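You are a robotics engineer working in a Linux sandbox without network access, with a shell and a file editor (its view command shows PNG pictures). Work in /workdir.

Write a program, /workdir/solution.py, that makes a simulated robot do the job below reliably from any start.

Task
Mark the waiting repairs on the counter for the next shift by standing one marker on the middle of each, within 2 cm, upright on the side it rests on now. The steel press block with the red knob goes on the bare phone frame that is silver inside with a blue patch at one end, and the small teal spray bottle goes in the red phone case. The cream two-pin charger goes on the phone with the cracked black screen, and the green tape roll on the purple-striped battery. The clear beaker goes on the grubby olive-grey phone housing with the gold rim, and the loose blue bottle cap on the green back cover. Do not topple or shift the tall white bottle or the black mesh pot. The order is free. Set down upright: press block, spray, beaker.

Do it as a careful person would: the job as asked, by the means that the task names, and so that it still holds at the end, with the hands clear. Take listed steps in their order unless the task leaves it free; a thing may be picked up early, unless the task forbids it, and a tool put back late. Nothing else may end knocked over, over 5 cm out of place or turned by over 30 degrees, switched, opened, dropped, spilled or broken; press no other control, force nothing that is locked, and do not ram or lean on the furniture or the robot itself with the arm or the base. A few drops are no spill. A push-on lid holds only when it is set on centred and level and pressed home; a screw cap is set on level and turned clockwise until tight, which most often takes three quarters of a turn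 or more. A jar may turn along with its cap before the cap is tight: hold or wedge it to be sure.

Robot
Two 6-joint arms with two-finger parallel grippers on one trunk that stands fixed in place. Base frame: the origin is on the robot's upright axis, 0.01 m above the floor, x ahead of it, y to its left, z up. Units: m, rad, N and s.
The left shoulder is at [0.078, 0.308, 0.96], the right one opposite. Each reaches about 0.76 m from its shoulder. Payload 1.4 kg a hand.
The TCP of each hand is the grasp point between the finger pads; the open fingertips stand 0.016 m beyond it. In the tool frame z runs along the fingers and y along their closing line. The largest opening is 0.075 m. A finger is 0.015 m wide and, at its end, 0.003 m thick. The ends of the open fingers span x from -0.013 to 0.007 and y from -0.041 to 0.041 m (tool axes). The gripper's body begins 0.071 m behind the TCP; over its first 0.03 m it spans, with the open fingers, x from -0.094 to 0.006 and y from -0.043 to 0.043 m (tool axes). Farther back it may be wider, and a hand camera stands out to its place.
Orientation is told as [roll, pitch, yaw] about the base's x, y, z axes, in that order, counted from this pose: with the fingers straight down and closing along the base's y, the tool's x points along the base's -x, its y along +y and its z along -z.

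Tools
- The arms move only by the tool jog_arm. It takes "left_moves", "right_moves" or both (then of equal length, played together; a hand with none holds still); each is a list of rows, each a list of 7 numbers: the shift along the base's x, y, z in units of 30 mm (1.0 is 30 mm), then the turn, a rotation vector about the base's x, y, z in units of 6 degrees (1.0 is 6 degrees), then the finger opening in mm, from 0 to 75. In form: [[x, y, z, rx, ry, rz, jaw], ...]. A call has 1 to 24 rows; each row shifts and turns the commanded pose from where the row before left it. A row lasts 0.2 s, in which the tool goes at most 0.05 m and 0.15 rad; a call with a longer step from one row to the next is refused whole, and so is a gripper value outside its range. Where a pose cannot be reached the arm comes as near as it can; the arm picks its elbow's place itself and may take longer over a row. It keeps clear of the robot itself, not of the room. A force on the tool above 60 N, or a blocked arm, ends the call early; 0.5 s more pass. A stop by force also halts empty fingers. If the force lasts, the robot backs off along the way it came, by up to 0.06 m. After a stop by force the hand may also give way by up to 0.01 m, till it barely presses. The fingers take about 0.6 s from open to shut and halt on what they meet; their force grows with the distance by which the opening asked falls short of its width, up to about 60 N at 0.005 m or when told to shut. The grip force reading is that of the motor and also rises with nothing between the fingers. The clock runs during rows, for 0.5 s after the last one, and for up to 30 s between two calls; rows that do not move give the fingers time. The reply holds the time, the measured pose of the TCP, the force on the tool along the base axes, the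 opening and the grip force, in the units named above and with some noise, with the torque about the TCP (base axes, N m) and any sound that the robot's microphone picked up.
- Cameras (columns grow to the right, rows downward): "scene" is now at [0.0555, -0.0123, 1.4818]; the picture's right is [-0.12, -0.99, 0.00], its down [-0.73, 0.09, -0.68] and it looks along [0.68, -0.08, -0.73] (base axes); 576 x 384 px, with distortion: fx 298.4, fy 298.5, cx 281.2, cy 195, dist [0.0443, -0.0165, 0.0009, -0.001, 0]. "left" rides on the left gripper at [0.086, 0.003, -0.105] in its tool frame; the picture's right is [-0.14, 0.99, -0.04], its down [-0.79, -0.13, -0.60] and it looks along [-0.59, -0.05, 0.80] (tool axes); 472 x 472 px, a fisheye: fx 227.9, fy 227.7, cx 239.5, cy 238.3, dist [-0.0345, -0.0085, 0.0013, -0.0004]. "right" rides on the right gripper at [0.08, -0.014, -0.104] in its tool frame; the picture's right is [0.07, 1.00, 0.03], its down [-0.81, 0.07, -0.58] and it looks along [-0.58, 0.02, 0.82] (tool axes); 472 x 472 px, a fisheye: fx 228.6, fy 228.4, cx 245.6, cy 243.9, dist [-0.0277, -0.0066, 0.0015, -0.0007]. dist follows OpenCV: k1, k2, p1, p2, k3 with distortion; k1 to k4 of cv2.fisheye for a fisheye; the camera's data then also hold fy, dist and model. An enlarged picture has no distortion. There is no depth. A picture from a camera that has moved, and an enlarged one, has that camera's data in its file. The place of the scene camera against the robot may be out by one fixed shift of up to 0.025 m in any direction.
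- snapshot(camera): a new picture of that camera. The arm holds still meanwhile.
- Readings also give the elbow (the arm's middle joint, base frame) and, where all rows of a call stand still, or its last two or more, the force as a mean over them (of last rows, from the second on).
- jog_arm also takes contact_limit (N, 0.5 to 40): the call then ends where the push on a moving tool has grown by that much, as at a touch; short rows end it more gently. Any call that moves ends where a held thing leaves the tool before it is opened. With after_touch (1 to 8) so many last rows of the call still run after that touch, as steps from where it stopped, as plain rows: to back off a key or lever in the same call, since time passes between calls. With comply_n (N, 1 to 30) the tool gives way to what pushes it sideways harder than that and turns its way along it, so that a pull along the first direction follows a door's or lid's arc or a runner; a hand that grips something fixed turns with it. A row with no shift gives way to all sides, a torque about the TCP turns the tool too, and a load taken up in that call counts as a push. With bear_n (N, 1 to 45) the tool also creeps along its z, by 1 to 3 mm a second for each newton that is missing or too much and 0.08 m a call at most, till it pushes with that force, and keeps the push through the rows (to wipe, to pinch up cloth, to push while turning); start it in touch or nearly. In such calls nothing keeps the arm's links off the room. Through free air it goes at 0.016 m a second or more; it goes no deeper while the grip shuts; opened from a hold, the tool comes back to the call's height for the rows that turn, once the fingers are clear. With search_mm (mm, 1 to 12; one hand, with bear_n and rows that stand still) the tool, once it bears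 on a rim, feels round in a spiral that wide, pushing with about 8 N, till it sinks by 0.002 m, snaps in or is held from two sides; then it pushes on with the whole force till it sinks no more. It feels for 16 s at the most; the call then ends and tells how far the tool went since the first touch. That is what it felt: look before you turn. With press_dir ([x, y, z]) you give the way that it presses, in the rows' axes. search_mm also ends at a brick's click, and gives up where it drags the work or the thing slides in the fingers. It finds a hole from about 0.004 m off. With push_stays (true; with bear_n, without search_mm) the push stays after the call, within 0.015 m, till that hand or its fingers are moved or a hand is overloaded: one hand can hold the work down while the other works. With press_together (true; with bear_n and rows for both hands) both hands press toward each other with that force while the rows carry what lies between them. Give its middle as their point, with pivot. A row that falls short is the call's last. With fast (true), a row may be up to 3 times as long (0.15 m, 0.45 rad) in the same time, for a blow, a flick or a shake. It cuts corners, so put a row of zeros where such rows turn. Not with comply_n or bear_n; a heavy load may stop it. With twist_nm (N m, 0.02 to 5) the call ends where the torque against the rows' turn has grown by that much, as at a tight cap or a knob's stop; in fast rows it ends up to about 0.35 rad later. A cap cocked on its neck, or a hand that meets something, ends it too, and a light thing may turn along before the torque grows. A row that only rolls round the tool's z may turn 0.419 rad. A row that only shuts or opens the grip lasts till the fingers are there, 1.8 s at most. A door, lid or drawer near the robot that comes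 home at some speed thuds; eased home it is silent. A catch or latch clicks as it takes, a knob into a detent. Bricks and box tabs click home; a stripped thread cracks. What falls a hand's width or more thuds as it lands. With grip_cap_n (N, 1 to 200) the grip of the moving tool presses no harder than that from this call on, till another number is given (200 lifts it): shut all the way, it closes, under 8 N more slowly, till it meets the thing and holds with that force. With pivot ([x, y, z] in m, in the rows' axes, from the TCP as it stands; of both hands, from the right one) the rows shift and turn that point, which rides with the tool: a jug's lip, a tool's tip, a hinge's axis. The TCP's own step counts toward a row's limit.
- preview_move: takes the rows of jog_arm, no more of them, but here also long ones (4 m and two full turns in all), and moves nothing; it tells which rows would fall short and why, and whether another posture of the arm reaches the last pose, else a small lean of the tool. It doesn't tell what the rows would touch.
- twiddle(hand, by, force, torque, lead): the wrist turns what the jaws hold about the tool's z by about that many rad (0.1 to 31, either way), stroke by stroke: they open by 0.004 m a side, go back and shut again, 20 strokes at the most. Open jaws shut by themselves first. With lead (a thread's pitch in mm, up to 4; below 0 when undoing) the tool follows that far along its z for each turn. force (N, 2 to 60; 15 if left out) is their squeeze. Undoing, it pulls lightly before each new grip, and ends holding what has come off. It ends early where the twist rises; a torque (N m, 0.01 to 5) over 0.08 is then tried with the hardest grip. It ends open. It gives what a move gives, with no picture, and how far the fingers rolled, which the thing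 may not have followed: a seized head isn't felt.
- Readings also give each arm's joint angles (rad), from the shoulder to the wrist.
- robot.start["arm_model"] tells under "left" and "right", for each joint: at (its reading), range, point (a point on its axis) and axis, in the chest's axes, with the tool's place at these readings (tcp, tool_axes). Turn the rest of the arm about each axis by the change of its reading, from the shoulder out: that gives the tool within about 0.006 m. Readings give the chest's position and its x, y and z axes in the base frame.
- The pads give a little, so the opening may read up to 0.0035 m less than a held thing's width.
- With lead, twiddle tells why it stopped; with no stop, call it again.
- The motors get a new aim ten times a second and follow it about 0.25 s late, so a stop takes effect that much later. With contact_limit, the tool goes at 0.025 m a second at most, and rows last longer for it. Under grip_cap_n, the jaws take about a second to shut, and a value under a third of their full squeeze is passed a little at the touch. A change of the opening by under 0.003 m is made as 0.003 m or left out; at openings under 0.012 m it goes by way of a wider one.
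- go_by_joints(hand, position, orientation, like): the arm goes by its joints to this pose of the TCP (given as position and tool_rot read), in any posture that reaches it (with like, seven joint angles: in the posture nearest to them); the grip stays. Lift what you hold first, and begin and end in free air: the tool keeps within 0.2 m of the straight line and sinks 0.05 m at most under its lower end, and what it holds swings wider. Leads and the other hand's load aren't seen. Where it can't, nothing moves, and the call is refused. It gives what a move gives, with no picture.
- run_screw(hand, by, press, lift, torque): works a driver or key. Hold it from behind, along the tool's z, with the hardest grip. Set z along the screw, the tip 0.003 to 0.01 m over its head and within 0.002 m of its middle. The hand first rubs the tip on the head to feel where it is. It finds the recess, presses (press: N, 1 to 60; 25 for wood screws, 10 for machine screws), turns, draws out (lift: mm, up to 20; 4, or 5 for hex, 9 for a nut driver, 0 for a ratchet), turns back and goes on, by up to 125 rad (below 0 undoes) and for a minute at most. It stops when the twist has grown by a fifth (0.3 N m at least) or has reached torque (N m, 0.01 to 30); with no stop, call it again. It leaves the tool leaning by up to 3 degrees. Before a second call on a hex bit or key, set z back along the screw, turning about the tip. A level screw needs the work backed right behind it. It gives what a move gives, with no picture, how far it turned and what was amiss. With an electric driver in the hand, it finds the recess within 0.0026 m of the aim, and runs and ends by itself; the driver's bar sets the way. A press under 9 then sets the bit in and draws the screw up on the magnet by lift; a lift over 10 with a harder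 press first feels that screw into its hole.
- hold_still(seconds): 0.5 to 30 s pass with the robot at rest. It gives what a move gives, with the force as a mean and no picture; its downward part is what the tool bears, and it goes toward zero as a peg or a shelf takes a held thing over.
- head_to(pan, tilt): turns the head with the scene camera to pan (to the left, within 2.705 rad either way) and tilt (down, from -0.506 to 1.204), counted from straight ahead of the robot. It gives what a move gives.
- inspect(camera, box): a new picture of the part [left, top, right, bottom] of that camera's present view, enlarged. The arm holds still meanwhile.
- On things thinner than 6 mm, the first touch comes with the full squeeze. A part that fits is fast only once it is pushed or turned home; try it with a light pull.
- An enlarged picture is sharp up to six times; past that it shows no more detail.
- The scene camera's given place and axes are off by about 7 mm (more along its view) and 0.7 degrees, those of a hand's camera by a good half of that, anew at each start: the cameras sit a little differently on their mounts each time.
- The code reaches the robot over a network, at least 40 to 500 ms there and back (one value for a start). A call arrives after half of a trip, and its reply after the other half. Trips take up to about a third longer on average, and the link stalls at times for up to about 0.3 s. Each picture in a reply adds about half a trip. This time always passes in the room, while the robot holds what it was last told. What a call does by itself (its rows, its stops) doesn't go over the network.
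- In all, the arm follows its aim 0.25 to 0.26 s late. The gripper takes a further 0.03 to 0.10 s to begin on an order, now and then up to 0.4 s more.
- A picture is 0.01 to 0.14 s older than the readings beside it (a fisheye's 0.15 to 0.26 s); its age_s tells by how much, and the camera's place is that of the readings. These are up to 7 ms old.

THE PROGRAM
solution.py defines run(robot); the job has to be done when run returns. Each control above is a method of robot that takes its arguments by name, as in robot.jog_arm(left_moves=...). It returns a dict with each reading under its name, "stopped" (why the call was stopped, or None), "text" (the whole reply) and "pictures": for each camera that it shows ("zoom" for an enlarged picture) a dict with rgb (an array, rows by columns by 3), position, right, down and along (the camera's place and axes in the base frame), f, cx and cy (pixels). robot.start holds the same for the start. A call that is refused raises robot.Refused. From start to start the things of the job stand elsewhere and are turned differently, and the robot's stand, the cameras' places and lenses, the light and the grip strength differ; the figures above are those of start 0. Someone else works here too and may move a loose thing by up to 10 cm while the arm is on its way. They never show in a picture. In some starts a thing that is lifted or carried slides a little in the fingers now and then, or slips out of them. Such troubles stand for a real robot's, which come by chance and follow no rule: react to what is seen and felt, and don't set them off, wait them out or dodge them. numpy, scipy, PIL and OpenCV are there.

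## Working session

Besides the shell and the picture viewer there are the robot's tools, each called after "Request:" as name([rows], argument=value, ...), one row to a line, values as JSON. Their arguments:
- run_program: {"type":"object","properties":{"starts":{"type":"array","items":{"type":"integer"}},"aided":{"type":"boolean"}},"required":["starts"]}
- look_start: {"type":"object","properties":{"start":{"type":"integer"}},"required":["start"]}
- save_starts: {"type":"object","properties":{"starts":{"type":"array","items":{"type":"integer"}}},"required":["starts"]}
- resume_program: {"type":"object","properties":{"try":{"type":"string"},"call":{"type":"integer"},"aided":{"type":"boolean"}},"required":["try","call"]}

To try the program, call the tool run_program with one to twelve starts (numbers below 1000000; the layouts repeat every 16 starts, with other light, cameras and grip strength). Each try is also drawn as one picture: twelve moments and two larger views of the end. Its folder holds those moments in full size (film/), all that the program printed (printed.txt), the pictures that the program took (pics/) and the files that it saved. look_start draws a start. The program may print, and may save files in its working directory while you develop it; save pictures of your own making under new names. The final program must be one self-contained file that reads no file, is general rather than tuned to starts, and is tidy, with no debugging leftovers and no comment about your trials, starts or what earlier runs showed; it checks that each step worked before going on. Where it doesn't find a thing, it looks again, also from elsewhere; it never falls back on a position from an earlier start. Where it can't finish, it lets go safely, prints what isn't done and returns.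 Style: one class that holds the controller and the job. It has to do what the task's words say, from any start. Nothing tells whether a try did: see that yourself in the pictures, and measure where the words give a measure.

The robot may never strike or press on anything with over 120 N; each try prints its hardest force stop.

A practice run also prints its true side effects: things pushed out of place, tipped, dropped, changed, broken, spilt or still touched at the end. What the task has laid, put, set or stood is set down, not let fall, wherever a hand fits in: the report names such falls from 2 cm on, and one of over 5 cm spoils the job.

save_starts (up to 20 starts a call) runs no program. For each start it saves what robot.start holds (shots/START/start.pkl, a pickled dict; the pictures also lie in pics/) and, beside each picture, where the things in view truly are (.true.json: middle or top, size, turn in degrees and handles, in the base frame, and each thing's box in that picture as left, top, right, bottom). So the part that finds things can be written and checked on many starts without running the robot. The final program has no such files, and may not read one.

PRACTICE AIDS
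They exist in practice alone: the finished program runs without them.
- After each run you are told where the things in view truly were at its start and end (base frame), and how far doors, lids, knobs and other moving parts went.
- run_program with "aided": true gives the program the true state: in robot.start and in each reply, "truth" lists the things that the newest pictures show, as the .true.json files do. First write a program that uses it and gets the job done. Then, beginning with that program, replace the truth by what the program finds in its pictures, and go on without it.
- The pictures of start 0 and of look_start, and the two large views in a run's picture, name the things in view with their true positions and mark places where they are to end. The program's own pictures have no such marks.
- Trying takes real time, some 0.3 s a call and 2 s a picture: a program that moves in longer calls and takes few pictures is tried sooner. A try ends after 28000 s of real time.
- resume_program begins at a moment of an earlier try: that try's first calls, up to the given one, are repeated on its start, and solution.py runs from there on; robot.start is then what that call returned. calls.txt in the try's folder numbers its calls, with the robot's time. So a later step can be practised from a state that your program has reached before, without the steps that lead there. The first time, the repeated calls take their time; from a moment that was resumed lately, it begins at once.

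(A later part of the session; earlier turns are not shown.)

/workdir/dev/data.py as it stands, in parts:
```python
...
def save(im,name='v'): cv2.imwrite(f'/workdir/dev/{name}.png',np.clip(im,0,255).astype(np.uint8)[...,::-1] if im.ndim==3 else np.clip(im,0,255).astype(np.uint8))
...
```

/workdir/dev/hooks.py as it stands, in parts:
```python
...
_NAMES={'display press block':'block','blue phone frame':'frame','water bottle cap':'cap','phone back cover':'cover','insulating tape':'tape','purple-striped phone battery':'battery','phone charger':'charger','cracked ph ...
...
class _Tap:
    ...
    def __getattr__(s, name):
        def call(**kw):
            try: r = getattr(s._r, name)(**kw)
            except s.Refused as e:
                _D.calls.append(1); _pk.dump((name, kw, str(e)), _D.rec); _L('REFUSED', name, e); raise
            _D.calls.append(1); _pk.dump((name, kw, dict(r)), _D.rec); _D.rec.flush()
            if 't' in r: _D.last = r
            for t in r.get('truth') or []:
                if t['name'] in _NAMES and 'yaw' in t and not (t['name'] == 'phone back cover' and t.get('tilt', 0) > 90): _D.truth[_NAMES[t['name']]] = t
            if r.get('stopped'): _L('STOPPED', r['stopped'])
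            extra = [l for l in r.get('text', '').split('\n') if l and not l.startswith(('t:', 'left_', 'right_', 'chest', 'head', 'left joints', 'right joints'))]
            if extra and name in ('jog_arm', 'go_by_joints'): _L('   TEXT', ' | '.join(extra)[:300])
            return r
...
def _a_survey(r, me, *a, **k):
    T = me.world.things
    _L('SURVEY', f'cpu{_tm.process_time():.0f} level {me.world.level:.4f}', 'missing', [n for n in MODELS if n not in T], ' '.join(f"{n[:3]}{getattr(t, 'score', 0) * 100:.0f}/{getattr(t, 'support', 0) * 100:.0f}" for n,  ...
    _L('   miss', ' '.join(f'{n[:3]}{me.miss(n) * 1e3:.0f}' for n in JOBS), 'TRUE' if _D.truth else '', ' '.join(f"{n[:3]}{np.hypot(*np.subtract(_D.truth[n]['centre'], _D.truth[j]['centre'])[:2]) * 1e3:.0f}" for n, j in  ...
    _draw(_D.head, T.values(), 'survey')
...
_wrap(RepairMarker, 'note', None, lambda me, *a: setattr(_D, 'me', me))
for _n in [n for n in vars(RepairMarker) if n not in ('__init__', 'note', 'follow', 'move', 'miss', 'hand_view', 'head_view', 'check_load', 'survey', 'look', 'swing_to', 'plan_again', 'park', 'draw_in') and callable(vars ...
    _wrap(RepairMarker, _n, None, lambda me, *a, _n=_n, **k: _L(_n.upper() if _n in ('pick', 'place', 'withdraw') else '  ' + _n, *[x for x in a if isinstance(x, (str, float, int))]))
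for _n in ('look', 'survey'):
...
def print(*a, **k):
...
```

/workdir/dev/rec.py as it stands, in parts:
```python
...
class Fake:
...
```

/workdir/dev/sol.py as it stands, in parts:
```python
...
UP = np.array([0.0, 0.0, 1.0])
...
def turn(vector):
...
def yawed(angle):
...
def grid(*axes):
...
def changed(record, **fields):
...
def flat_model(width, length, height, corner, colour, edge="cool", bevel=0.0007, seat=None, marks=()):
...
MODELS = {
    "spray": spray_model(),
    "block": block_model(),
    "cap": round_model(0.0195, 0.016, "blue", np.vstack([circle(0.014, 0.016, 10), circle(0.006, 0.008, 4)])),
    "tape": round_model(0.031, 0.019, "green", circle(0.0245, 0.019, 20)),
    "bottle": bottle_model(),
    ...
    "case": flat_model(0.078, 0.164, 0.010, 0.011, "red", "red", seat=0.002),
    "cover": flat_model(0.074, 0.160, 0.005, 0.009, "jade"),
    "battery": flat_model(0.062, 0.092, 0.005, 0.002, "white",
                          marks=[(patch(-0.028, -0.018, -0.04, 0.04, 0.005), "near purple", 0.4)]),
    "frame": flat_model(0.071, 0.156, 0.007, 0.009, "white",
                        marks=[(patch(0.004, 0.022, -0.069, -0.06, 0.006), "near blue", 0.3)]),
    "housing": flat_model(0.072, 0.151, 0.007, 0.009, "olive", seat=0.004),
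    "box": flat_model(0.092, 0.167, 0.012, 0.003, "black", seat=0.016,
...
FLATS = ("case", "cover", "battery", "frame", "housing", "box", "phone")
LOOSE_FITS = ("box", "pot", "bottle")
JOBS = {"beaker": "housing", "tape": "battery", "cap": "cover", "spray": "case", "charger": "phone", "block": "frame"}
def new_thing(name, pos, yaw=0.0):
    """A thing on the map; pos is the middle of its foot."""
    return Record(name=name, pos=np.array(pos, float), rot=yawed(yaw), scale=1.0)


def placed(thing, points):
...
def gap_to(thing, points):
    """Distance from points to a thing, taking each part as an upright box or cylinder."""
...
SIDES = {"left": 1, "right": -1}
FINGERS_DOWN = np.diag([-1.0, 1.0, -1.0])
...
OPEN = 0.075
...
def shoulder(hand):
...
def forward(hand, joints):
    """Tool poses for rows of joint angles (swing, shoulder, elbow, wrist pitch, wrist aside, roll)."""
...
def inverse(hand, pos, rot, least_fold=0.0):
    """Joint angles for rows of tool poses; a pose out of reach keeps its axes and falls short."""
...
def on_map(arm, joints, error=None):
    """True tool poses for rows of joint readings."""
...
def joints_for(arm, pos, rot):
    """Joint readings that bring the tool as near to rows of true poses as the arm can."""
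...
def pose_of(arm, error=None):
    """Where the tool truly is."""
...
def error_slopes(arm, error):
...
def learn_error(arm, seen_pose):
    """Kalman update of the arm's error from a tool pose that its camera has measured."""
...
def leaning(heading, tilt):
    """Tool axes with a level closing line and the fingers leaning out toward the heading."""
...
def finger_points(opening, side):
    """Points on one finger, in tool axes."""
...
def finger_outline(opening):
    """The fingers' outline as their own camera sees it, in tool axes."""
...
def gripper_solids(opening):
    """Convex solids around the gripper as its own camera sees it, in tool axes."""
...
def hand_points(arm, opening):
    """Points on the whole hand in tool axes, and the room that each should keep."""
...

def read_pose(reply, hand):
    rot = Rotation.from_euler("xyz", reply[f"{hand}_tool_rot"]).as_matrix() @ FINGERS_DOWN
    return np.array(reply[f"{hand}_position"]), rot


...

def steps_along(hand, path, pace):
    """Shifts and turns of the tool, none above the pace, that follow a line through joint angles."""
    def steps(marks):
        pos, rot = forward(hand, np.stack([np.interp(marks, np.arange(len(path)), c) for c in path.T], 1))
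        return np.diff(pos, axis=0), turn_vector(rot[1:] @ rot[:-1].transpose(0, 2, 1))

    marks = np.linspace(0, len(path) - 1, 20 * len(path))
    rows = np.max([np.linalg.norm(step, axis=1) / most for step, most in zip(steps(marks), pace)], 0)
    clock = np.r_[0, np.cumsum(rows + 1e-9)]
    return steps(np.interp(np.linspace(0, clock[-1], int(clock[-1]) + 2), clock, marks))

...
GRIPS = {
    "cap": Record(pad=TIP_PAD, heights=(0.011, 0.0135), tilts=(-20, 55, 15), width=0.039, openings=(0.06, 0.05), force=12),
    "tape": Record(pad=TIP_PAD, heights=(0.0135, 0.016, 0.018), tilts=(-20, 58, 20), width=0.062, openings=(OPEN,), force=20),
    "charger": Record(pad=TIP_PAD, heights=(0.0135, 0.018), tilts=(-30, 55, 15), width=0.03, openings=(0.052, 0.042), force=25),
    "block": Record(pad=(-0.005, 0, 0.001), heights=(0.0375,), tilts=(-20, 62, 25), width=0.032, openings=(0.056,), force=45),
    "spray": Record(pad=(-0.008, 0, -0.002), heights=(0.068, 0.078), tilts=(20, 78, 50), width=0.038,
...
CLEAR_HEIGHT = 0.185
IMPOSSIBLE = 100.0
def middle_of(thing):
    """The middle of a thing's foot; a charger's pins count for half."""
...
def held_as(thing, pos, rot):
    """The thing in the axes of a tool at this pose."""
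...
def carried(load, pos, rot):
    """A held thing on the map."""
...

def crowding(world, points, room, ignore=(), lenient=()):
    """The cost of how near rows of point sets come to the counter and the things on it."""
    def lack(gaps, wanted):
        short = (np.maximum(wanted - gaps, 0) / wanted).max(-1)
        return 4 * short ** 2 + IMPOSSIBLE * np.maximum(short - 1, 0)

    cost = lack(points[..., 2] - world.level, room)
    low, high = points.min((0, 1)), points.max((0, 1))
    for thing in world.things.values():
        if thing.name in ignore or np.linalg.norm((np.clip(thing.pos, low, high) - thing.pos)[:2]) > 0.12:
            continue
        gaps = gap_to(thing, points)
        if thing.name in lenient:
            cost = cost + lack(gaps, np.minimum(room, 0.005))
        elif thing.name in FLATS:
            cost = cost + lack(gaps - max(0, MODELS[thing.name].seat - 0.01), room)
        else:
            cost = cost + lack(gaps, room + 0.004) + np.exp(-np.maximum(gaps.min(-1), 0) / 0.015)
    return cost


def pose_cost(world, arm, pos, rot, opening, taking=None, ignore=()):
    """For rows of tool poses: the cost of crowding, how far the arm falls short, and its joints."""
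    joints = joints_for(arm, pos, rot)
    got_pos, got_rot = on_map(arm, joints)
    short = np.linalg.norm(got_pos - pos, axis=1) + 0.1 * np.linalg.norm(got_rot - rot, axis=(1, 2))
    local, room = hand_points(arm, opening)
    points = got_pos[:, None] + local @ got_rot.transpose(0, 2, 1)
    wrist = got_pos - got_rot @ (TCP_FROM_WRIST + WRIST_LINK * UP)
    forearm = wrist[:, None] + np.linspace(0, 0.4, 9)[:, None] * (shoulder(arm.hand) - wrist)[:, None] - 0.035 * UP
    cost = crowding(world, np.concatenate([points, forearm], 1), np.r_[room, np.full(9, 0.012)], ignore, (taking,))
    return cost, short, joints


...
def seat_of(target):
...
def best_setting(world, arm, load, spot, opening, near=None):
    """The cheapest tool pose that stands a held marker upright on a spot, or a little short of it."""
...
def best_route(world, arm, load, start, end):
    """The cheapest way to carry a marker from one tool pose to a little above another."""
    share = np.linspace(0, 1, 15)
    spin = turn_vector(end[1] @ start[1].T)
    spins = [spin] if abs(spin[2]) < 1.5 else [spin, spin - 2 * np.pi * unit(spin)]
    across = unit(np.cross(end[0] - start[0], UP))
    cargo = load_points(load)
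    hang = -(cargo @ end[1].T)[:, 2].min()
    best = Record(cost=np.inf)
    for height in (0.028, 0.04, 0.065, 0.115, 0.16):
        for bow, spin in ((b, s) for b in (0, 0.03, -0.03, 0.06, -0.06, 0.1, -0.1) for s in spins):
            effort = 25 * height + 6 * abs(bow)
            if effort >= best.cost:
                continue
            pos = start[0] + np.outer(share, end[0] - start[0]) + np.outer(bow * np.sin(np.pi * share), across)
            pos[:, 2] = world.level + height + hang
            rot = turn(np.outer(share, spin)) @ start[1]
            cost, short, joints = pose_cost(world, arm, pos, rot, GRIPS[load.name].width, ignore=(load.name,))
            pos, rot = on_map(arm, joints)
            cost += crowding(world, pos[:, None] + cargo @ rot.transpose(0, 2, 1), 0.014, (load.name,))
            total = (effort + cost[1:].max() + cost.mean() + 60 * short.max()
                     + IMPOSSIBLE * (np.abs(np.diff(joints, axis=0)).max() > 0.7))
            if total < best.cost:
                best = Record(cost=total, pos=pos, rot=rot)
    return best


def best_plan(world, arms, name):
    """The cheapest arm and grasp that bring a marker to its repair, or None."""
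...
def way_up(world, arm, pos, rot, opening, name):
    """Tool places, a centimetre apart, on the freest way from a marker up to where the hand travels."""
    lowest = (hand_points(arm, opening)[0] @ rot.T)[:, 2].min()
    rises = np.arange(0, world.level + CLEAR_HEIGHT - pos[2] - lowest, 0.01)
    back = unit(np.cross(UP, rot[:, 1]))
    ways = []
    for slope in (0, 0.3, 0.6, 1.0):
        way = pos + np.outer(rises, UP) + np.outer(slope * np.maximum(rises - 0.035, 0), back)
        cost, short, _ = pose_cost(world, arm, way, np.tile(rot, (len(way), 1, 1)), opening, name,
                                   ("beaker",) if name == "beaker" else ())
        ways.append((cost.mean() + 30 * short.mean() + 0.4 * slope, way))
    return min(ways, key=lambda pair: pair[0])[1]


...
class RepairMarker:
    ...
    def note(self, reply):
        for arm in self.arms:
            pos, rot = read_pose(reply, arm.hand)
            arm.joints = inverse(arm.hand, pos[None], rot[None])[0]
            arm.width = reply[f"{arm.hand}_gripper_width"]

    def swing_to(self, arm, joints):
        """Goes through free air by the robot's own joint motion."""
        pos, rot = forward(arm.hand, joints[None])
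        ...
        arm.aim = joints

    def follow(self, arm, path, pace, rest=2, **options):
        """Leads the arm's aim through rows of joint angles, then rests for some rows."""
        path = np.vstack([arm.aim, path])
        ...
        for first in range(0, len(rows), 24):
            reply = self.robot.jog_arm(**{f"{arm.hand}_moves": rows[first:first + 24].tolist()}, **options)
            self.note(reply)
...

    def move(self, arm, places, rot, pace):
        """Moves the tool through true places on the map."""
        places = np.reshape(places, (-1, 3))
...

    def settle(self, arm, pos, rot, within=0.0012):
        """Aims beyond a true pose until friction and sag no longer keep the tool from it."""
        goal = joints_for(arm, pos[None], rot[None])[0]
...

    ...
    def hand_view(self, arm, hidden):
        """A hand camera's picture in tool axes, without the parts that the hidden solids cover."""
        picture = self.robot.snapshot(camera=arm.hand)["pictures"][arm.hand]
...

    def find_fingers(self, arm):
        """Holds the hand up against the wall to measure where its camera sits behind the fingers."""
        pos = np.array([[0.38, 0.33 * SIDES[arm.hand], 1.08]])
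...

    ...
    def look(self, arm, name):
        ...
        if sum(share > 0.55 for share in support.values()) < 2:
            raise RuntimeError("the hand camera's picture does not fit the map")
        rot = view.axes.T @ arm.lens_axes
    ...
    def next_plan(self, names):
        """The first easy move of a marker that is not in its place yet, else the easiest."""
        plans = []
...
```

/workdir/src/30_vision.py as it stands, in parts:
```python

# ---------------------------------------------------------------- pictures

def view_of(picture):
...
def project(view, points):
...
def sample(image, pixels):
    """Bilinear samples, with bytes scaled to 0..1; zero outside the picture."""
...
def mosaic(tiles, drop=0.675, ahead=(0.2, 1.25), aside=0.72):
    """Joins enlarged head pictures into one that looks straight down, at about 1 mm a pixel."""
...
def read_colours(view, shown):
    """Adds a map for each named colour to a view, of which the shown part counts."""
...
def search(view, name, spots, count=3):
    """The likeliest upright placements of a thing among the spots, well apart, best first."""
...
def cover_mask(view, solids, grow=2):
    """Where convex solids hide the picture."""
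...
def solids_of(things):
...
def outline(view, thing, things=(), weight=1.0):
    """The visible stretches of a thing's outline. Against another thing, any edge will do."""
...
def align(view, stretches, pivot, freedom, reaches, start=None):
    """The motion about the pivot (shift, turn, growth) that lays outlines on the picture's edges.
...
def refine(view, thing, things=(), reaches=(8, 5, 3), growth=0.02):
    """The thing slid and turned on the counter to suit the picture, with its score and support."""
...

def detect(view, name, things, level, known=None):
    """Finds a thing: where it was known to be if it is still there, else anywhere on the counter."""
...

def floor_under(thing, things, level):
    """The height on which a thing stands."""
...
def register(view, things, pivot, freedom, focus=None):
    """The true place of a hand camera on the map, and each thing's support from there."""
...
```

View /workdir/dev/v.png

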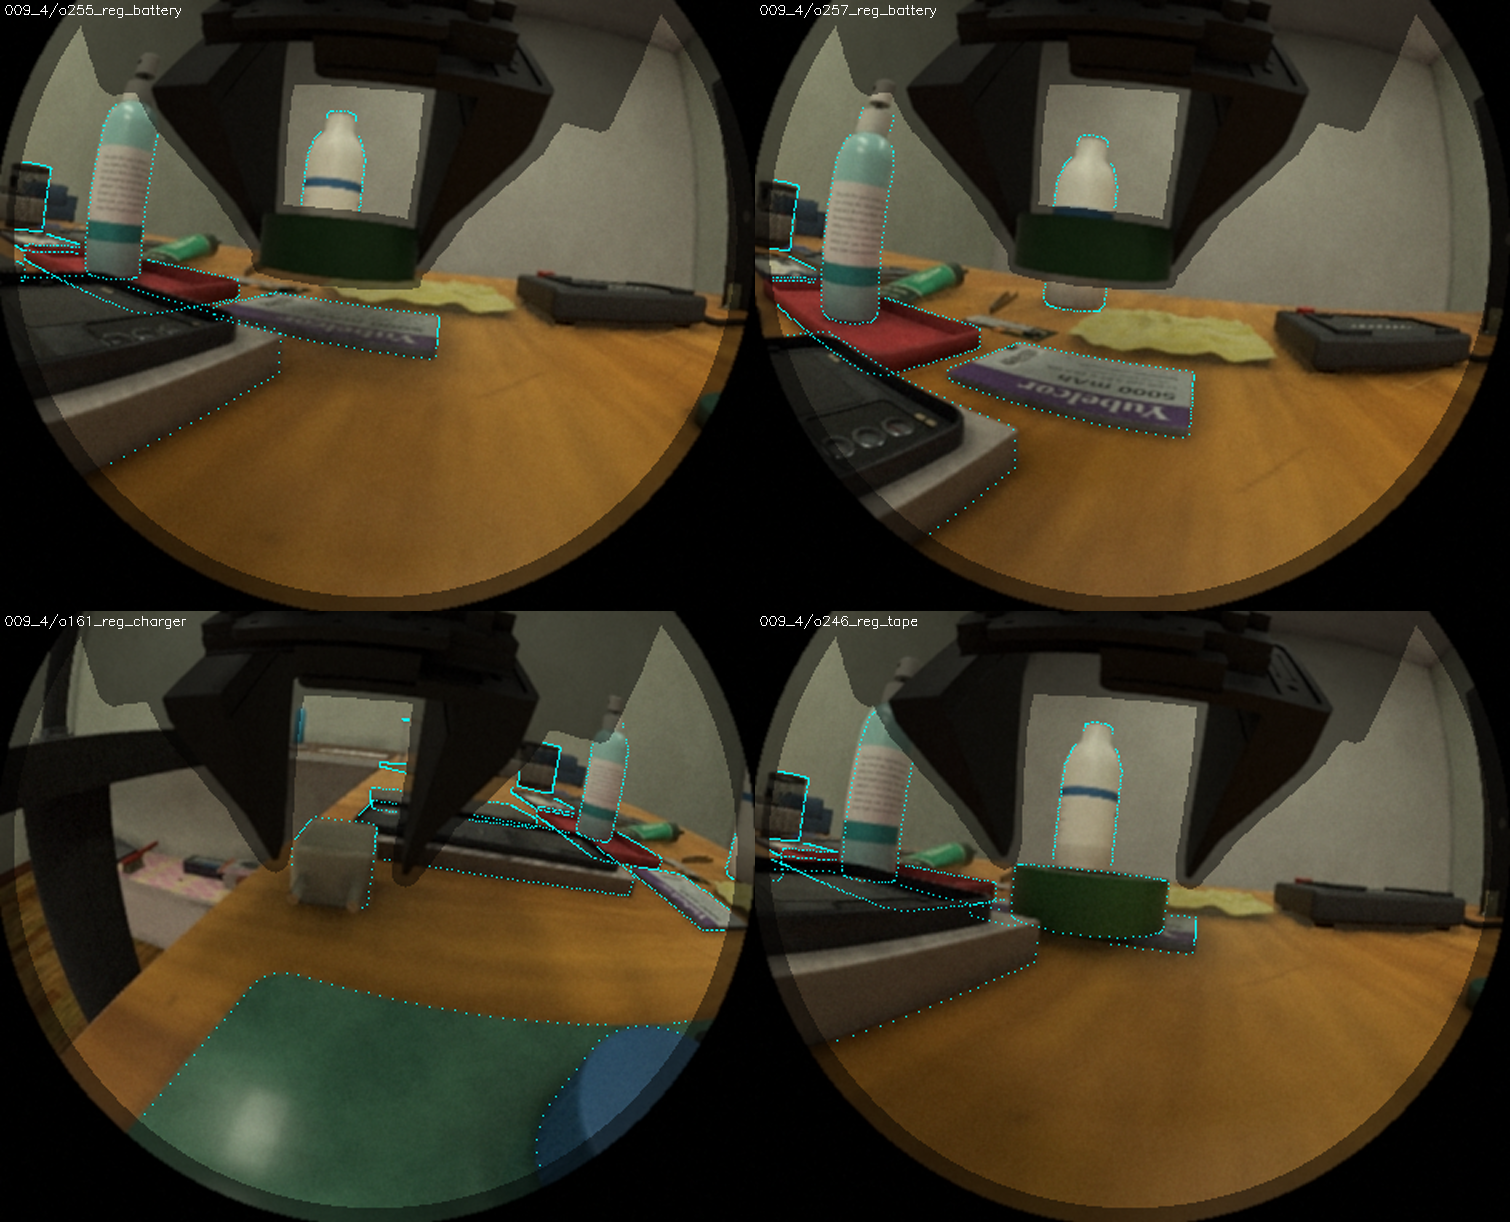

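```bash
cd /workdir && python - <<'E'
def cut(s,a,b): return s[s.index(a):s.index(b)] if b else s[s.index(a):]
p='src/30_vision.py';s=open(p).read()
s=s.replace(cut(s,'def detect(','def floor_under'),'''def detect(view, name, world, near=False):
    """Finds a thing: where the map has it if it is still there, else near there or anywhere on the counter."""
    def merit(thing):
        return thing.score + 0.5 * thing.support

    def seated(thing):
        """Raised along the line of sight onto whatever flat thing lies under it."""
        rise = floor_under(thing, others, world.level) - thing.pos[2]
        sight = view.pos - placed(thing, MODELS[name].parts[0][0].mean(0))
        return changed(thing, pos=thing.pos + rise * np.r_[sight[:2] / max(sight[2], 0.1), 1])

    known, others = world.things.get(name), [t for t in world.things.values() if t.name != name]
    fits = []
    if known:
        fits.append(seated(refine(view, known, others, growth=0)))
        if fits[0].score > 0.65 and fits[0].support > 0.78:
            return fits[0]
    step = 0.003 if name in ("beaker", "charger") else 0.005
    spots = grid(np.arange(0.3, 1.08 if name in LOOSE_FITS else 0.9, step), np.arange(-0.58, 0.65, step), [world.level])
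    if near:
        spots = spots[np.linalg.norm(spots - known.pos, axis=1) < 0.125]
    open_view = view
    if name in FLATS:
        for other in others:
            if other.name in FLATS:
                spots = spots[np.linalg.norm((spots - other.pos)[:, :2], axis=1) > 0.05]
        tall = solids_of([t for t in others if t.name not in FLATS])
        open_view = changed(view, shown=view.shown * (1 - cover_mask(view, tall)))
    for guess in search(open_view, name, spots):
        guess = changed(seated(guess), scale=known.scale if known else 1.0)
        fits.append(seated(refine(view, guess, others, growth=0 if world.scaled else 0.02)))
    best = max(fits, key=merit, default=None)
    return best if best and merit(best) > 0.95 and best.support > 0.5 else None


def clutter_of(view, things):
    """Adds a mask of what stands or lies among and behind the mapped things but is none of them."""
    front = min(things, key=lambda t: t.pos[0]).pos + [0.1, 0, 0]
    mask = cv2.medianBlur(view.colours["solid"], 7) * (view.shown > cover_mask(view, solids_of(things), 9))
    mask[int(project(view, front)[1]):] = 0
    return changed(view, rgb=None, colours=None, shades=None, shown=None, mask=cv2.blur(mask, (13, 13)))


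''')
s=s.replace('"""Adds a mask of what','"""A view that keeps only a mask of what')
open(p,'w').write(s)

p='src/20_models.py';s=open(p).read()
s=s.replace('"cover": flat_model(0.074, 0.160, 0.005, 0.009, "jade"),','"cover": flat_model(0.074, 0.160, 0.005, 0.009, "jade", seat=0.006),')
s=s.replace('"olive", seat=0.004)','"olive", seat=0.003)')
s=s.replace('''"frame": flat_model(0.071, 0.156, 0.007, 0.009, "white",''','''"frame": flat_model(0.071, 0.156, 0.007, 0.009, "white", seat=0.006,''')
s=s.replace("rot=yawed(yaw), scale=1.0)","rot=yawed(yaw), scale=1.0)")
open(p,'w').write(s)

p='src/40_arm.py';s=open(p).read()
s=s.replace(cut(s,'def read_pose(','def steps_along'),'''def tool_axes(orientation):
    return Rotation.from_euler("xyz", orientation).as_matrix() @ FINGERS_DOWN


def read_joints(reply, hand):
    swing, lean, _, elbow, bend, aside, roll = reply[f"{hand}_joint angles"]
    side = SIDES[hand]
    return np.array([-side * swing, lean, elbow, bend, side * (aside - np.pi / 2), -side * roll])


def posture(swing, out, up, tilt):
    """Joint angles that hold the tool so far out and up from the shoulder, leaning by the tilt."""
    joints = inverse("left", shoulder("left") + [[out, 0, up]], leaning([0], [tilt]))[0]
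    return np.r_[swing, joints[1:]]


''')
open(p,'w').write(s)

p='src/50_plan.py';s=open(p).read()
s=s.replace(cut(s,'def crowding(','def pose_cost'),'''def crowding(world, points, room, ignore=(), lenient=()):
    """The cost of how near rows of point sets come to the counter and the things on it."""
    def lack(gaps, wanted):
        short = (np.maximum(wanted - gaps, 0) / wanted).max(-1)
        return 4 * short ** 2 + IMPOSSIBLE * np.maximum(short - 1, 0)

    cost = lack(points[..., 2] - world.level, room)
    some = points[:, ::3]
    over, under = (sample(world.clutter.mask, project(world.clutter, p))
                   for p in (some, some * [1, 1, 0] + world.level * UP))
    cost = cost + 2 * np.minimum(over, under).max(-1)
    x, y, z = np.moveaxis(points, -1, 0).astype(np.float32, order="C")
    for thing in world.things.values():
        corners = np.vstack(solids_of([thing]))
        margin = 0.02 if thing.name in FLATS else 0.05
        low, high = (corners.min(0) - margin).tolist(), (corners.max(0) + margin).tolist()
        near = (z < high[2]) & (x > low[0]) & (x < high[0]) & (y > low[1]) & (y < high[1])
        if thing.name in ignore or not near.any():
            continue
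        gaps = np.ones(near.shape)
        gaps[near] = gap_to(thing, points[near])
        if thing.name in lenient:
            cost = cost + lack(gaps, np.minimum(room, 0.005))
        elif thing.name in FLATS:
            cost = cost + lack(gaps - max(0, MODELS[thing.name].seat - 0.01), room)
        else:
            cost = cost + lack(gaps, room + 0.004) + np.exp(-np.maximum(gaps.min(-1), 0) / 0.015)
    return cost


''')
s=s.replace("for height in (0.028, 0.04, 0.065, 0.115, 0.16):","for height in (0.026, 0.034, 0.045, 0.07, 0.115, 0.16):")
s=s.replace("rises = np.arange(0, world.level + CLEAR_HEIGHT - pos[2] - lowest, 0.01)","rises = np.arange(0, max(0.005, world.level + CLEAR_HEIGHT - pos[2] - lowest), 0.01)")
open(p,'w').write(s)
E
cat > src/60_job.py <<'E'


# ---------------------------------------------------------------- the controller and the job

TRAVEL, CARRY, CREEP = (0.035, 0.12), (0.016, 0.08), (0.008, 0.05)
DRAWN_IN, LOOKOUT, HELD_UP = (0.264, 0.05, 0), (0.33, 0.11, 0.45), (0.32, 0.12, 1.1)
FIRST_DOUBT = np.diag(np.array([0.02, 0.03, 0.03, 0.04, 0.04, 0.04, 0.012, 0.012, 0.012]) ** 2)
TOLERANCE, GOOD_ENOUGH = 0.02, 0.014
MOST_TRIES = 6


class RepairMarker:
    """Drives the robot through the job. A step that does not work out raises a RuntimeError."""

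    def __init__(self, robot):
        self.robot = robot
        self.world = Record(things={}, unseen=set(MODELS), level=0.8, scaled=False, clutter=None)
        self.arms = []
        for hand in SIDES:
            pos, rot = robot.start[f"{hand}_position"], tool_axes(robot.start[f"{hand}_tool_rot"])
            camera = view_of(robot.start["pictures"][hand])
            joints = read_joints(robot.start, hand)
            self.arms.append(Record(hand=hand, lens=(camera.pos - pos) @ rot, lens_axes=camera.axes @ rot,
                                    error=np.zeros(9), doubt=FIRST_DOUBT, learnt_at=joints,
                                    aim=joints, sag=0, jaw=OPEN, opening=OPEN, load=None))
        self.note(robot.start)

    # ------------------------------------------------------------ moving

    def note(self, reply):
        for arm in self.arms:
            arm.joints, arm.width = read_joints(reply, arm.hand), reply[f"{arm.hand}_gripper_width"]

    def check(self, arm, reply):
        """Takes in the readings after a move, which must have run to its end and kept its load."""
        self.note(reply)
        if reply["stopped"]:
            arm.aim = arm.joints
        if arm.load and arm.width < 0.7 * GRIPS[arm.load.name].width - 0.003:
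            self.unload(arm)
            raise RuntimeError("it slipped out of the fingers")
        if reply["stopped"]:
            raise RuntimeError(reply["stopped"])

    def swing_to(self, arm, joints):
        """Goes through free air by the robot's own joint motion."""
        pos, rot = forward(arm.hand, joints[None])
        orientation = Rotation.from_matrix(rot[0] @ FINGERS_DOWN).as_euler("xyz")
        reply = self.robot.go_by_joints(hand=arm.hand, position=pos[0].tolist(), orientation=orientation.tolist())
        arm.aim = joints
        self.check(arm, reply)

    def follow(self, arm, path, pace, rest=2, **options):
        """Leads the arm's aim through rows of joint angles, then rests for some rows."""
        path = np.vstack([arm.aim, path])
        shifts, turns = steps_along(arm.hand, path, pace)
        rows = np.vstack([np.c_[shifts / 0.03, np.degrees(turns) / 6], np.zeros((rest, 6))])
        rows = np.c_[rows, np.full(len(rows), 1000 * arm.jaw)].tolist()
        arm.aim = path[-1]
        for first in range(0, len(rows), 24):
            self.check(arm, self.robot.jog_arm(**{f"{arm.hand}_moves": rows[first:first + 24]}, **options))

    def move(self, arm, places, rot, pace):
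        """Moves the tool through true places on the map."""
        places = np.reshape(places, (-1, 3))
        self.follow(arm, arm.sag + joints_for(arm, places, np.broadcast_to(rot, (len(places), 3, 3))), pace)

    def settle(self, arm, pos, rot, within=0.0015):
        """Aims beyond a true pose until friction and sag no longer keep the tool from it."""
        places, rots = on_map(arm, joints_for(arm, pos[None], rot[None]))
        for _ in range(6):
            gap = places[0] - pose_of(arm)[0]
            pressing = pose_of(arm)[0][2] - on_map(arm, arm.aim[None])[0][0, 2] > 0.018
            if pressing or np.linalg.norm(gap * [1, 1, 0.7]) < within:
                break
            beyond = gap[2] * (0.6 if gap[2] > 0 else -0.3) * UP
            self.follow(arm, arm.aim + joints_for(arm, places + beyond, rots) - arm.joints, CREEP)
        return np.linalg.norm(pos - pose_of(arm)[0])

    def set_jaw(self, arm, opening, **options):
        arm.jaw = opening
        self.follow(arm, arm.aim, CREEP, **options)

    def park(self, arm):
        self.swing_to(arm, posture(1.14 * SIDES[arm.hand], *DRAWN_IN))

    # ------------------------------------------------------------ looking

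    def hand_view(self, arm, hidden):
        """A hand camera's picture in tool axes, without the parts that the hidden solids cover."""
        picture = self.robot.snapshot(camera=arm.hand)["pictures"][arm.hand]
        view = changed(view_of(picture), pos=arm.lens, axes=arm.lens_axes)
        rows, columns = np.indices(view.rgb.shape[:2])
        inside = np.hypot(columns - view.centre[0], rows - view.centre[1]) < 228
        return read_colours(view, inside & (cover_mask(view, hidden) < 0.5))

    def head_view(self):
        scene = view_of(self.robot.start["pictures"]["scene"])
        tiles = []
        for corner in grid((-0.87, -0.3, 0.27), (-0.42, -0.04)):
            box = np.clip(scene.centre + scene.focal * [corner, corner + (0.6, 0.4)], 0, scene.rgb.shape[1::-1])
            reply = self.robot.inspect(camera="scene", box=box.round().astype(int).ravel().tolist())
            tiles.append(view_of(reply["pictures"]["zoom"]))
        return mosaic(tiles)

    def find_fingers(self, arm):
        """Holds the hand up against the wall to measure where its camera sits behind the fingers."""
        self.swing_to(arm, posture(0.1 * SIDES[arm.hand], *HELD_UP))
        self.set_jaw(arm, OPEN)
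        motion, support = align(self.hand_view(arm, []), finger_outline(arm.width), np.zeros(3),
                                [0.004] * 3 + [0] * 4, (14, 10, 6, 4, 3, 3))
        if support["fingers"] > 0.5:
            arm.lens = arm.lens - motion[:3]
        self.park(arm)

    def find_unseen(self, view):
        for name in [name for name in MODELS if name in self.world.unseen]:
            thing = detect(view, name, self.world)
            if thing:
                self.world.things[name] = thing
                self.world.unseen.remove(name)

    def survey(self):
        """Maps the counter with the head camera; what that does not show is sought with the hands' cameras."""
        world, view = self.world, self.head_view()
        world.unseen = set(MODELS)
        self.find_unseen(view)
        scales = [t.scale for t in world.things.values() if t.name in JOBS.values()]
        if not scales:
            raise RuntimeError("no repair is in view")
        if not world.scaled:
            scale, world.scaled = np.median(scales), True
            world.level = view.pos[2] + (world.level - view.pos[2]) / scale
            for thing in world.things.values():
                thing.pos, thing.scale = view.pos + (thing.pos - view.pos) / scale, thing.scale / scale
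        world.clutter = clutter_of(view, world.things.values())
        for swing, arm in ((swing, arm) for swing in (-0.3, 0.1, -0.7) for arm in self.arms):
            if world.unseen - set(LOOSE_FITS):
                self.worked(lambda: self.find_unseen(self.look_out(arm, swing * SIDES[arm.hand])))
                self.park(arm)

    def look_out(self, arm, swing):
        """Looks over the counter from high up, trusting little of what was learnt about the arm."""
        self.swing_to(arm, posture(swing, *LOOKOUT))
        self.set_jaw(arm, OPEN)
        arm.doubt, arm.learnt_at = FIRST_DOUBT, arm.joints
        arm.error = arm.error * np.repeat([0.5, 1], (6, 3))
        return self.look(arm)

    def look(self, arm, focus=None):
        """Learns from the hand camera where the arm truly is. Gives the picture, placed on the map."""
        strayed = min(1.0, np.linalg.norm(arm.joints - arm.learnt_at))
        arm.doubt = arm.doubt + np.diag(np.repeat([0.004 + 0.02 * strayed, 0.0007 + 0.003 * strayed], (6, 3)) ** 2)
        view = self.hand_view(arm, gripper_solids(arm.width))
        if arm.load:
            self.check_load(arm, view)
            view.shown = view.shown * (1 - cover_mask(view, solids_of([arm.load]), 4))
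        pos, rot = pose_of(arm)
        view = changed(view, pos=pos + rot @ arm.lens, axes=arm.lens_axes @ rot.T)
        slopes = error_slopes(arm, arm.error)
        freedom = np.sqrt(np.diag(slopes @ arm.doubt @ slopes.T))
        view, support = register(view, list(self.world.things.values()), pos, freedom, focus)
        if sum(share > 0.55 for share in support.values()) < 2:
            raise RuntimeError("the hand camera's picture does not fit the map")
        rot = view.axes.T @ arm.lens_axes
        learn_error(arm, (view.pos - rot @ arm.lens, rot))
        arm.learnt_at = arm.joints
        return changed(view, support=support)

    def check_load(self, arm, view):
        """Follows a marker that has slid or swung in the fingers."""
        load, grip = arm.load, GRIPS[arm.load.name]
        pad = np.array(grip.pad)
        motion, support = align(view, outline(view, load, weight=grip.clearness), pad,
                                [0.004, 0.0005, 0.004, 0.01, 0.06, 0.01, 0], (12, 8, 5, 4))
        if support.get(load.name, 0) > 0.5:
            arm.load = carried(changed(load, pos=load.pos - pad), pad + motion[:3], turn(motion[3:6]))

    def track(self, arm, view):
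        """Puts things near the hand that have been moved right on the map. Tells whether any were."""
        moved = False
        for name, share in view.support.items():
            known = self.world.things[name]
            near = np.linalg.norm((known.pos - pose_of(arm)[0])[:2]) < 0.22
            if near and name not in LOOSE_FITS and share < (0.7 if name in FLATS else 0.35):
                thing = detect(view, name, self.world, near=True)
                if thing and thing.support > share + 0.2 and np.linalg.norm(thing.pos - known.pos) > 0.006:
                    self.world.things[name], moved = thing, True
        return moved

    def confirm(self, arm, name):
        """Looks whether a marker and its neighbours still stand where the map has them."""
        view = self.look(arm, name)
        if view.support.get(name, 1) < 0.25 or self.track(arm, view):
            raise RuntimeError("something has been moved")

    # ------------------------------------------------------------ handling one marker

    def aim_for(self, arm, name):
        """The grasp for a marker as the arm is now known, and the way up from it."""
        plan = best_plan(self.world, [arm], name)
        if plan is None:
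            raise RuntimeError(f"the {arm.hand} hand cannot bring it to its place")
        return plan.grasp, way_up(self.world, arm, plan.grasp.pos, plan.grasp.rot, plan.grasp.opening, name)

    def pick(self, arm, name):
        thing, grip = self.world.things[name], GRIPS[name]
        toward = thing.pos - shoulder(arm.hand)
        self.look_out(arm, np.arctan2(toward[1], toward[0]))
        grasp, way = self.aim_for(arm, name)
        self.move(arm, way[-1], grasp.rot, TRAVEL)
        self.confirm(arm, name)

        grasp, way = self.aim_for(arm, name)
        tips = way[:, 2] + (finger_points(0, 1)[:20] @ grasp.rot.T)[:, 2].min()
        above = min(np.searchsorted(tips, np.vstack(solids_of([thing]))[:, 2].max() + 0.018), len(way) - 1)
        arm.jaw = arm.opening = grasp.opening
        self.move(arm, way[above:][::-1], grasp.rot, CARRY)
        self.confirm(arm, name)
        self.move(arm, way[above - 1], grasp.rot, CREEP)
        self.settle(arm, way[above - 1], grasp.rot, 0.003)
        self.move(arm, way[:above - 1][::-1], grasp.rot, CREEP)
        self.confirm(arm, name)
        if self.settle(arm, grasp.pos, grasp.rot) > 0.007:
            raise RuntimeError("the fingers did not get round it")

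        self.set_jaw(arm, 0, rest=3, grip_cap_n=grip.force)
        if not max(0.001, 0.9 * grip.width - 0.004) < arm.width < 1.1 * grip.width + 0.005:
            raise RuntimeError("the fingers did not take hold of it")
        arm.load = held_as(self.world.things.pop(name), *pose_of(arm))
        arm.load.pos[1] = held_as(thing, grasp.pos, grasp.rot).pos[1]

    def carry(self, arm, spot):
        """Carries the load low toward a spot, for one stretch. Gives the pose that stands it there once it is near."""
        pos, rot = pose_of(arm)
        near = np.linalg.norm((middle_of(carried(arm.load, pos, rot)) - spot)[:2]) < 0.025 and np.any(arm.sag)
        setting = best_setting(self.world, arm, arm.load, spot, arm.opening, rot if near else None)
        route = best_route(self.world, arm, arm.load, (pos, rot), (setting.pos, setting.rot))
        if setting.cost >= IMPOSSIBLE or (route.cost >= IMPOSSIBLE and not near):
            raise RuntimeError("there is no free way to its place")
        if near:
            return setting
        if np.any(arm.sag):
            stretch = np.linalg.norm(route.pos - pos, axis=1) < 0.14
            self.move(arm, route.pos[stretch], route.rot[stretch], CARRY)
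        else:
            self.move(arm, route.pos[0], route.rot[0], CREEP)
            self.settle(arm, route.pos[0], route.rot[0], 0.004)
            arm.sag = 0.4 * (arm.aim - arm.joints)
        return None

    def deliver(self, arm, target=None, spot=None):
        """Stands the load on the middle of a target, wherever that has got to, or on a fixed spot."""
        for _ in range(8):
            setting = self.carry(arm, seat_of(self.world.things[target]) if target else spot)
            if setting:
                self.move(arm, setting.pos + np.outer([0.02, 0.009], UP), setting.rot, CREEP)
                self.settle(arm, setting.pos + 0.009 * UP, setting.rot, 0.003)
                return self.set_down(arm, setting.pos[2])
            view = self.look(arm, target)
            if not self.track(arm, view) and view.support.get(target, 1) < 0.3:
                raise RuntimeError("its repair is not where it was")
        raise RuntimeError("it did not arrive over its place")

    def set_down(self, arm, height):
        """Lowers the load until the arm stops following, which should be at this tool height, and lets go."""
        pos, rot = pose_of(arm)
        lead = arm.aim - joints_for(arm, pos[None], rot[None])
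        least_lag = 0
        for depth in np.arange(0.003, pos[2] - height + 0.04, 0.003):
            self.follow(arm, lead + joints_for(arm, pos[None] - depth * UP, rot[None]), CREEP, rest=1)
            now = pose_of(arm)[0][2]
            lag = depth - (pos[2] - now)
            least_lag = min(least_lag + 0.0005, lag)
            push = lag - least_lag
            if push > np.interp(now - height, [-0.002, 0.002, 0.012], [0.004, 0.0065, 0.018]):
                self.follow(arm, lead + joints_for(arm, pos[None] - (depth - push - 0.002) * UP, rot[None]), CREEP, rest=1)
                return self.let_go(arm)
        raise RuntimeError("nothing was felt under it")

    def unload(self, arm):
        """Puts the load back on the map, standing under the hand."""
        thing = carried(arm.load, *pose_of(arm))
        thing.rot = yawed(np.arctan2(thing.rot[1, 0], thing.rot[0, 0]))
        thing.pos[2] = floor_under(thing, self.world.things.values(), self.world.level)
        self.world.things[thing.name], arm.load, arm.sag = thing, None, 0

    def let_go(self, arm):
        if arm.load:
            self.unload(arm)
        self.set_jaw(arm, arm.opening)

    def withdraw(self, arm, name):
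        """Opens the hand, rises clear of the things and parks."""
        if arm.jaw == 0:
            self.let_go(arm)
        pos, rot = pose_of(arm)
        self.move(arm, way_up(self.world, arm, pos, rot, arm.jaw, name), rot, CARRY)
        self.follow(arm, posture(arm.aim[0], *DRAWN_IN), TRAVEL, rest=0)
        self.park(arm)

    # ------------------------------------------------------------ the job

    def worked(self, step, subject="robot"):
        try:
            step()
            return True
        except (RuntimeError, self.robot.Refused) as trouble:
            print(f"{subject}: {trouble}")
            return False

    def bring(self, arm, name):
        """One try at standing a marker on its repair. Whatever happens, the hand ends empty and parked."""
        home = middle_of(self.world.things[name])
        if self.worked(lambda: self.pick(arm, name), name):
            self.worked(lambda: self.deliver(arm, JOBS[name]), name)
        if arm.load:
            self.worked(lambda: self.deliver(arm, spot=home), name)
        if arm.load:
            hang = -(pose_of(arm)[1] @ arm.load.pos)[2]
            self.worked(lambda: self.set_down(arm, self.world.level + hang), name)
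        if not any(self.worked(lambda: self.withdraw(arm, name), name) for _ in range(3)):
            raise RuntimeError(f"the {arm.hand} hand cannot get clear")

    def miss(self, name):
        """How far a marker was last seen from the middle of its repair."""
        if {name, JOBS[name]} & self.world.unseen:
            return np.inf
        return np.linalg.norm((middle_of(self.world.things[name]) - self.world.things[JOBS[name]].pos)[:2])

    def next_plan(self, names):
        """The first easy move of a marker that is not in its place yet, else the easiest."""
        plans = []
        for name in names:
            plan = best_plan(self.world, self.arms, name) if GOOD_ENOUGH < self.miss(name) < np.inf else None
            if plan and plan.cost < 10:
                return plan
            plans += [plan] if plan else []
        return min(plans, key=lambda p: p.cost, default=None)

    def mark_repairs(self):
        for arm in self.arms:
            self.find_fingers(arm)
        self.robot.head_to(pan=0.05, tilt=0.92)
        tries = dict.fromkeys(JOBS, 0)
        while True:
            self.survey()
            plan = self.next_plan([name for name in JOBS if tries[name] < MOST_TRIES])
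            if plan is None:
                return
            tries[plan.name] += 1
            self.bring(plan.arm, plan.name)

    def work(self):
        self.worked(self.mark_repairs)
        left = [f"{name} on the {JOBS[name]}" for name in JOBS if self.miss(name) > TOLERANCE]
        print("Not done: " + ", ".join(left) if left else "All six markers stand on their repairs.")


def run(robot):
    RepairMarker(robot).work()
E
python - <<'E'
p='/workdir/dev/hooks.py';s=open(p).read()
s=s.replace("'plan_again', 'park', 'draw_in')","'aim_for', 'park', 'check', 'worked', 'confirm', 'track', 'set_jaw', 'find_unseen', 'unload', 'next_plan', 'bring')")
s=s.replace("('pick', 'place', 'withdraw')","('pick', 'deliver', 'withdraw')")
s=s.replace("[n for n in MODELS if n not in T]","me.world.unseen")
s=s.replace("and 'yaw' in t and not","and 'yaw' in t and t['centre'][2] > 0.77 - 9 * (_NAMES[t['name']] in JOBS) and not")
s=s.replace("f'cpu{_tm.process_time():.0f} level","f'cpu{_tm.process_time():.0f} mem{__import__(\"resource\").getrusage(0).ru_maxrss >> 10} level")
open(p,'w').write(s)
E
sh dev/mk.sh d; cat > dev/t12.py <<'E'
# survey + plan on recorded first surveys; check clearance of the transit legs
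from rec import *
import sol as S,time
hd=lambda R:np.degrees(np.arctan2(-R[0,1],R[1,1]))
import data as D
ims=[]
for d in sys.argv[1:]:
    start,calls,states,lags=load(d);n=[s for s in states if s[0]=='survey'][0][1]
    me=S.RepairMarker(Fake(start,calls,n));me.survey();w=me.world;o=[];t0=time.time()
    ims.append(w.clutter.mask[::3,::3])
    for n in S.JOBS:
        p=S.best_plan(w,me.arms,n)
        if p is None: o.append(n+' NONE');continue
        low=[]
        for g,post in ((p.grasp,S.LOOKOUT),(p.setting,S.DRAWN_IN)):
            if g is p.setting: w.things[n]=S.carried(p.load,p.setting.pos,p.setting.rot)
            way=S.way_up(w,p.arm,g.pos,g.rot,p.grasp.opening,n);q=S.joints_for(p.arm,way[-1:],g.rot[None])[0]
            P,R=S.on_map(p.arm,np.linspace(q,S.posture(q[0],*post),30));pts=P[:,None]+S.hand_points(p.arm,.075)[0]@R.transpose(0,2,1)
            low.append(f'{1e3*(pts[...,2].min()-w.level):.0f}/{1e3*min(S.gap_to(t,pts).min() for t in w.things.values()):.0f}')
        o.append(f"{n[:3]}{p.arm.hand[0].upper()} t{np.degrees(np.arcsin(-p.grasp.rot[2,0])):.0f} h{hd(p.grasp.rot):.0f} c{p.grasp.cost:.0f},{p.setting.cost:.0f},{p.cost:.0f} {' '.join(low)}")
    print(d[-2:],' | '.join(o),round(time.time()-t0))
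D.save(D.grid(ims,4))
E
cd dev; python t12.py 009_start{1,2,3,4,5,6,7,8}
```

```text
t1 beaL t24 h-24 c0,0,1 182/87 185/87 | tapR t54 h24 c3,2,7 181/165 179/157 | capR t22 h-0 c1,0,2 175/154 179/162 | sprR t58 h36 c0,0,1 176/54 178/58 | chaR t24 h89 c0,0,1 171/148 174/148 | bloL t46 h-18 c0,0,1 179/130 183/112 3
t2 beaL t24 h6 c0,0,1 181/79 184/87 | tapR t42 h12 c1,0,2 185/166 178/156 | capR t4 h-18 c0,0,1 182/160 177/160 | sprR t50 h36 c0,0,1 176/46 178/50 | chaR t24 h71 c0,0,1 183/161 178/150 | bloL t42 h-12 c0,0,1 178/109 183/101 5
t3 beaL t24 h-66 c0,0,1 181/86 184/87 | tapR t28 h-0 c0,0,1 175/156 172/152 | capR t4 h6 c0,0,1 181/166 177/156 | sprR t50 h36 c0,0,1 176/45 173/45 | chaR t12 h-82 c0,0,1 184/161 179/136 | bloL t40 h-24 c0,0,1 178/130 183/108 7
t4 beaL t24 h24 c0,0,1 182/87 185/87 | tapR t56 h-12 c8,23,32 178/156 180/157 | capR t22 h6 c1,0,2 181/157 179/174 | sprL t60 h-24 c0,0,1 182/63 181/67 | chaR t38 h100 c2,0,2 165/143 181/153 | bloL t46 h12 c0,0,1 178/116 184/103 4
t5 beaL t24 h-12 c0,0,1 181/69 183/86 | tapR t44 h-0 c1,0,1 179/160 177/155 | capR t4 h6 c0,0,1 182/159 172/154 | sprR t54 h42 c0,0,1 184/54 176/50 | chaR t24 h69 c0,0,1 183/161 174/149 | bloL t52 h-18 c1,0,1 179/131 175/91 5
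t6 beaL t24 h-54 c0,0,1 181/87 184/87 | tapR t40 h-6 c1,0,1 177/158 176/155 | capR t4 h18 c0,0,2 181/157 178/170 | sprR t50 h42 c0,0,1 176/45 171/41 | chaR t24 h-78 c0,0,1 178/156 169/134 | bloL t36 h-18 c0,0,1 178/130 179/131 7
t7 beaL t24 h-0 c0,0,1 182/74 184/86 | tapR t46 h-18 c1,0,2 182/163 177/155 | capR t4 h-0 c0,0,1 182/159 178/170 | sprR t54 h48 c0,0,1 183/53 175/50 | chaR t30 h87 c1,0,2 182/160 180/147 | bloL t22 h-6 c0,0,1 179/131 170/123 7
t8 beaL t24 h-12 c0,0,1 181/87 176/80 | tapR t34 h-0 c1,0,1 166/148 174/153 | capR t4 h12 c0,0,1 182/161 178/162 | sprR t50 h42 c0,0,1 176/45 175/43 | chaR t18 h85 c0,0,1 183/161 179/151 | bloL t28 h-12 c0,0,1 179/130 181/105 6
```

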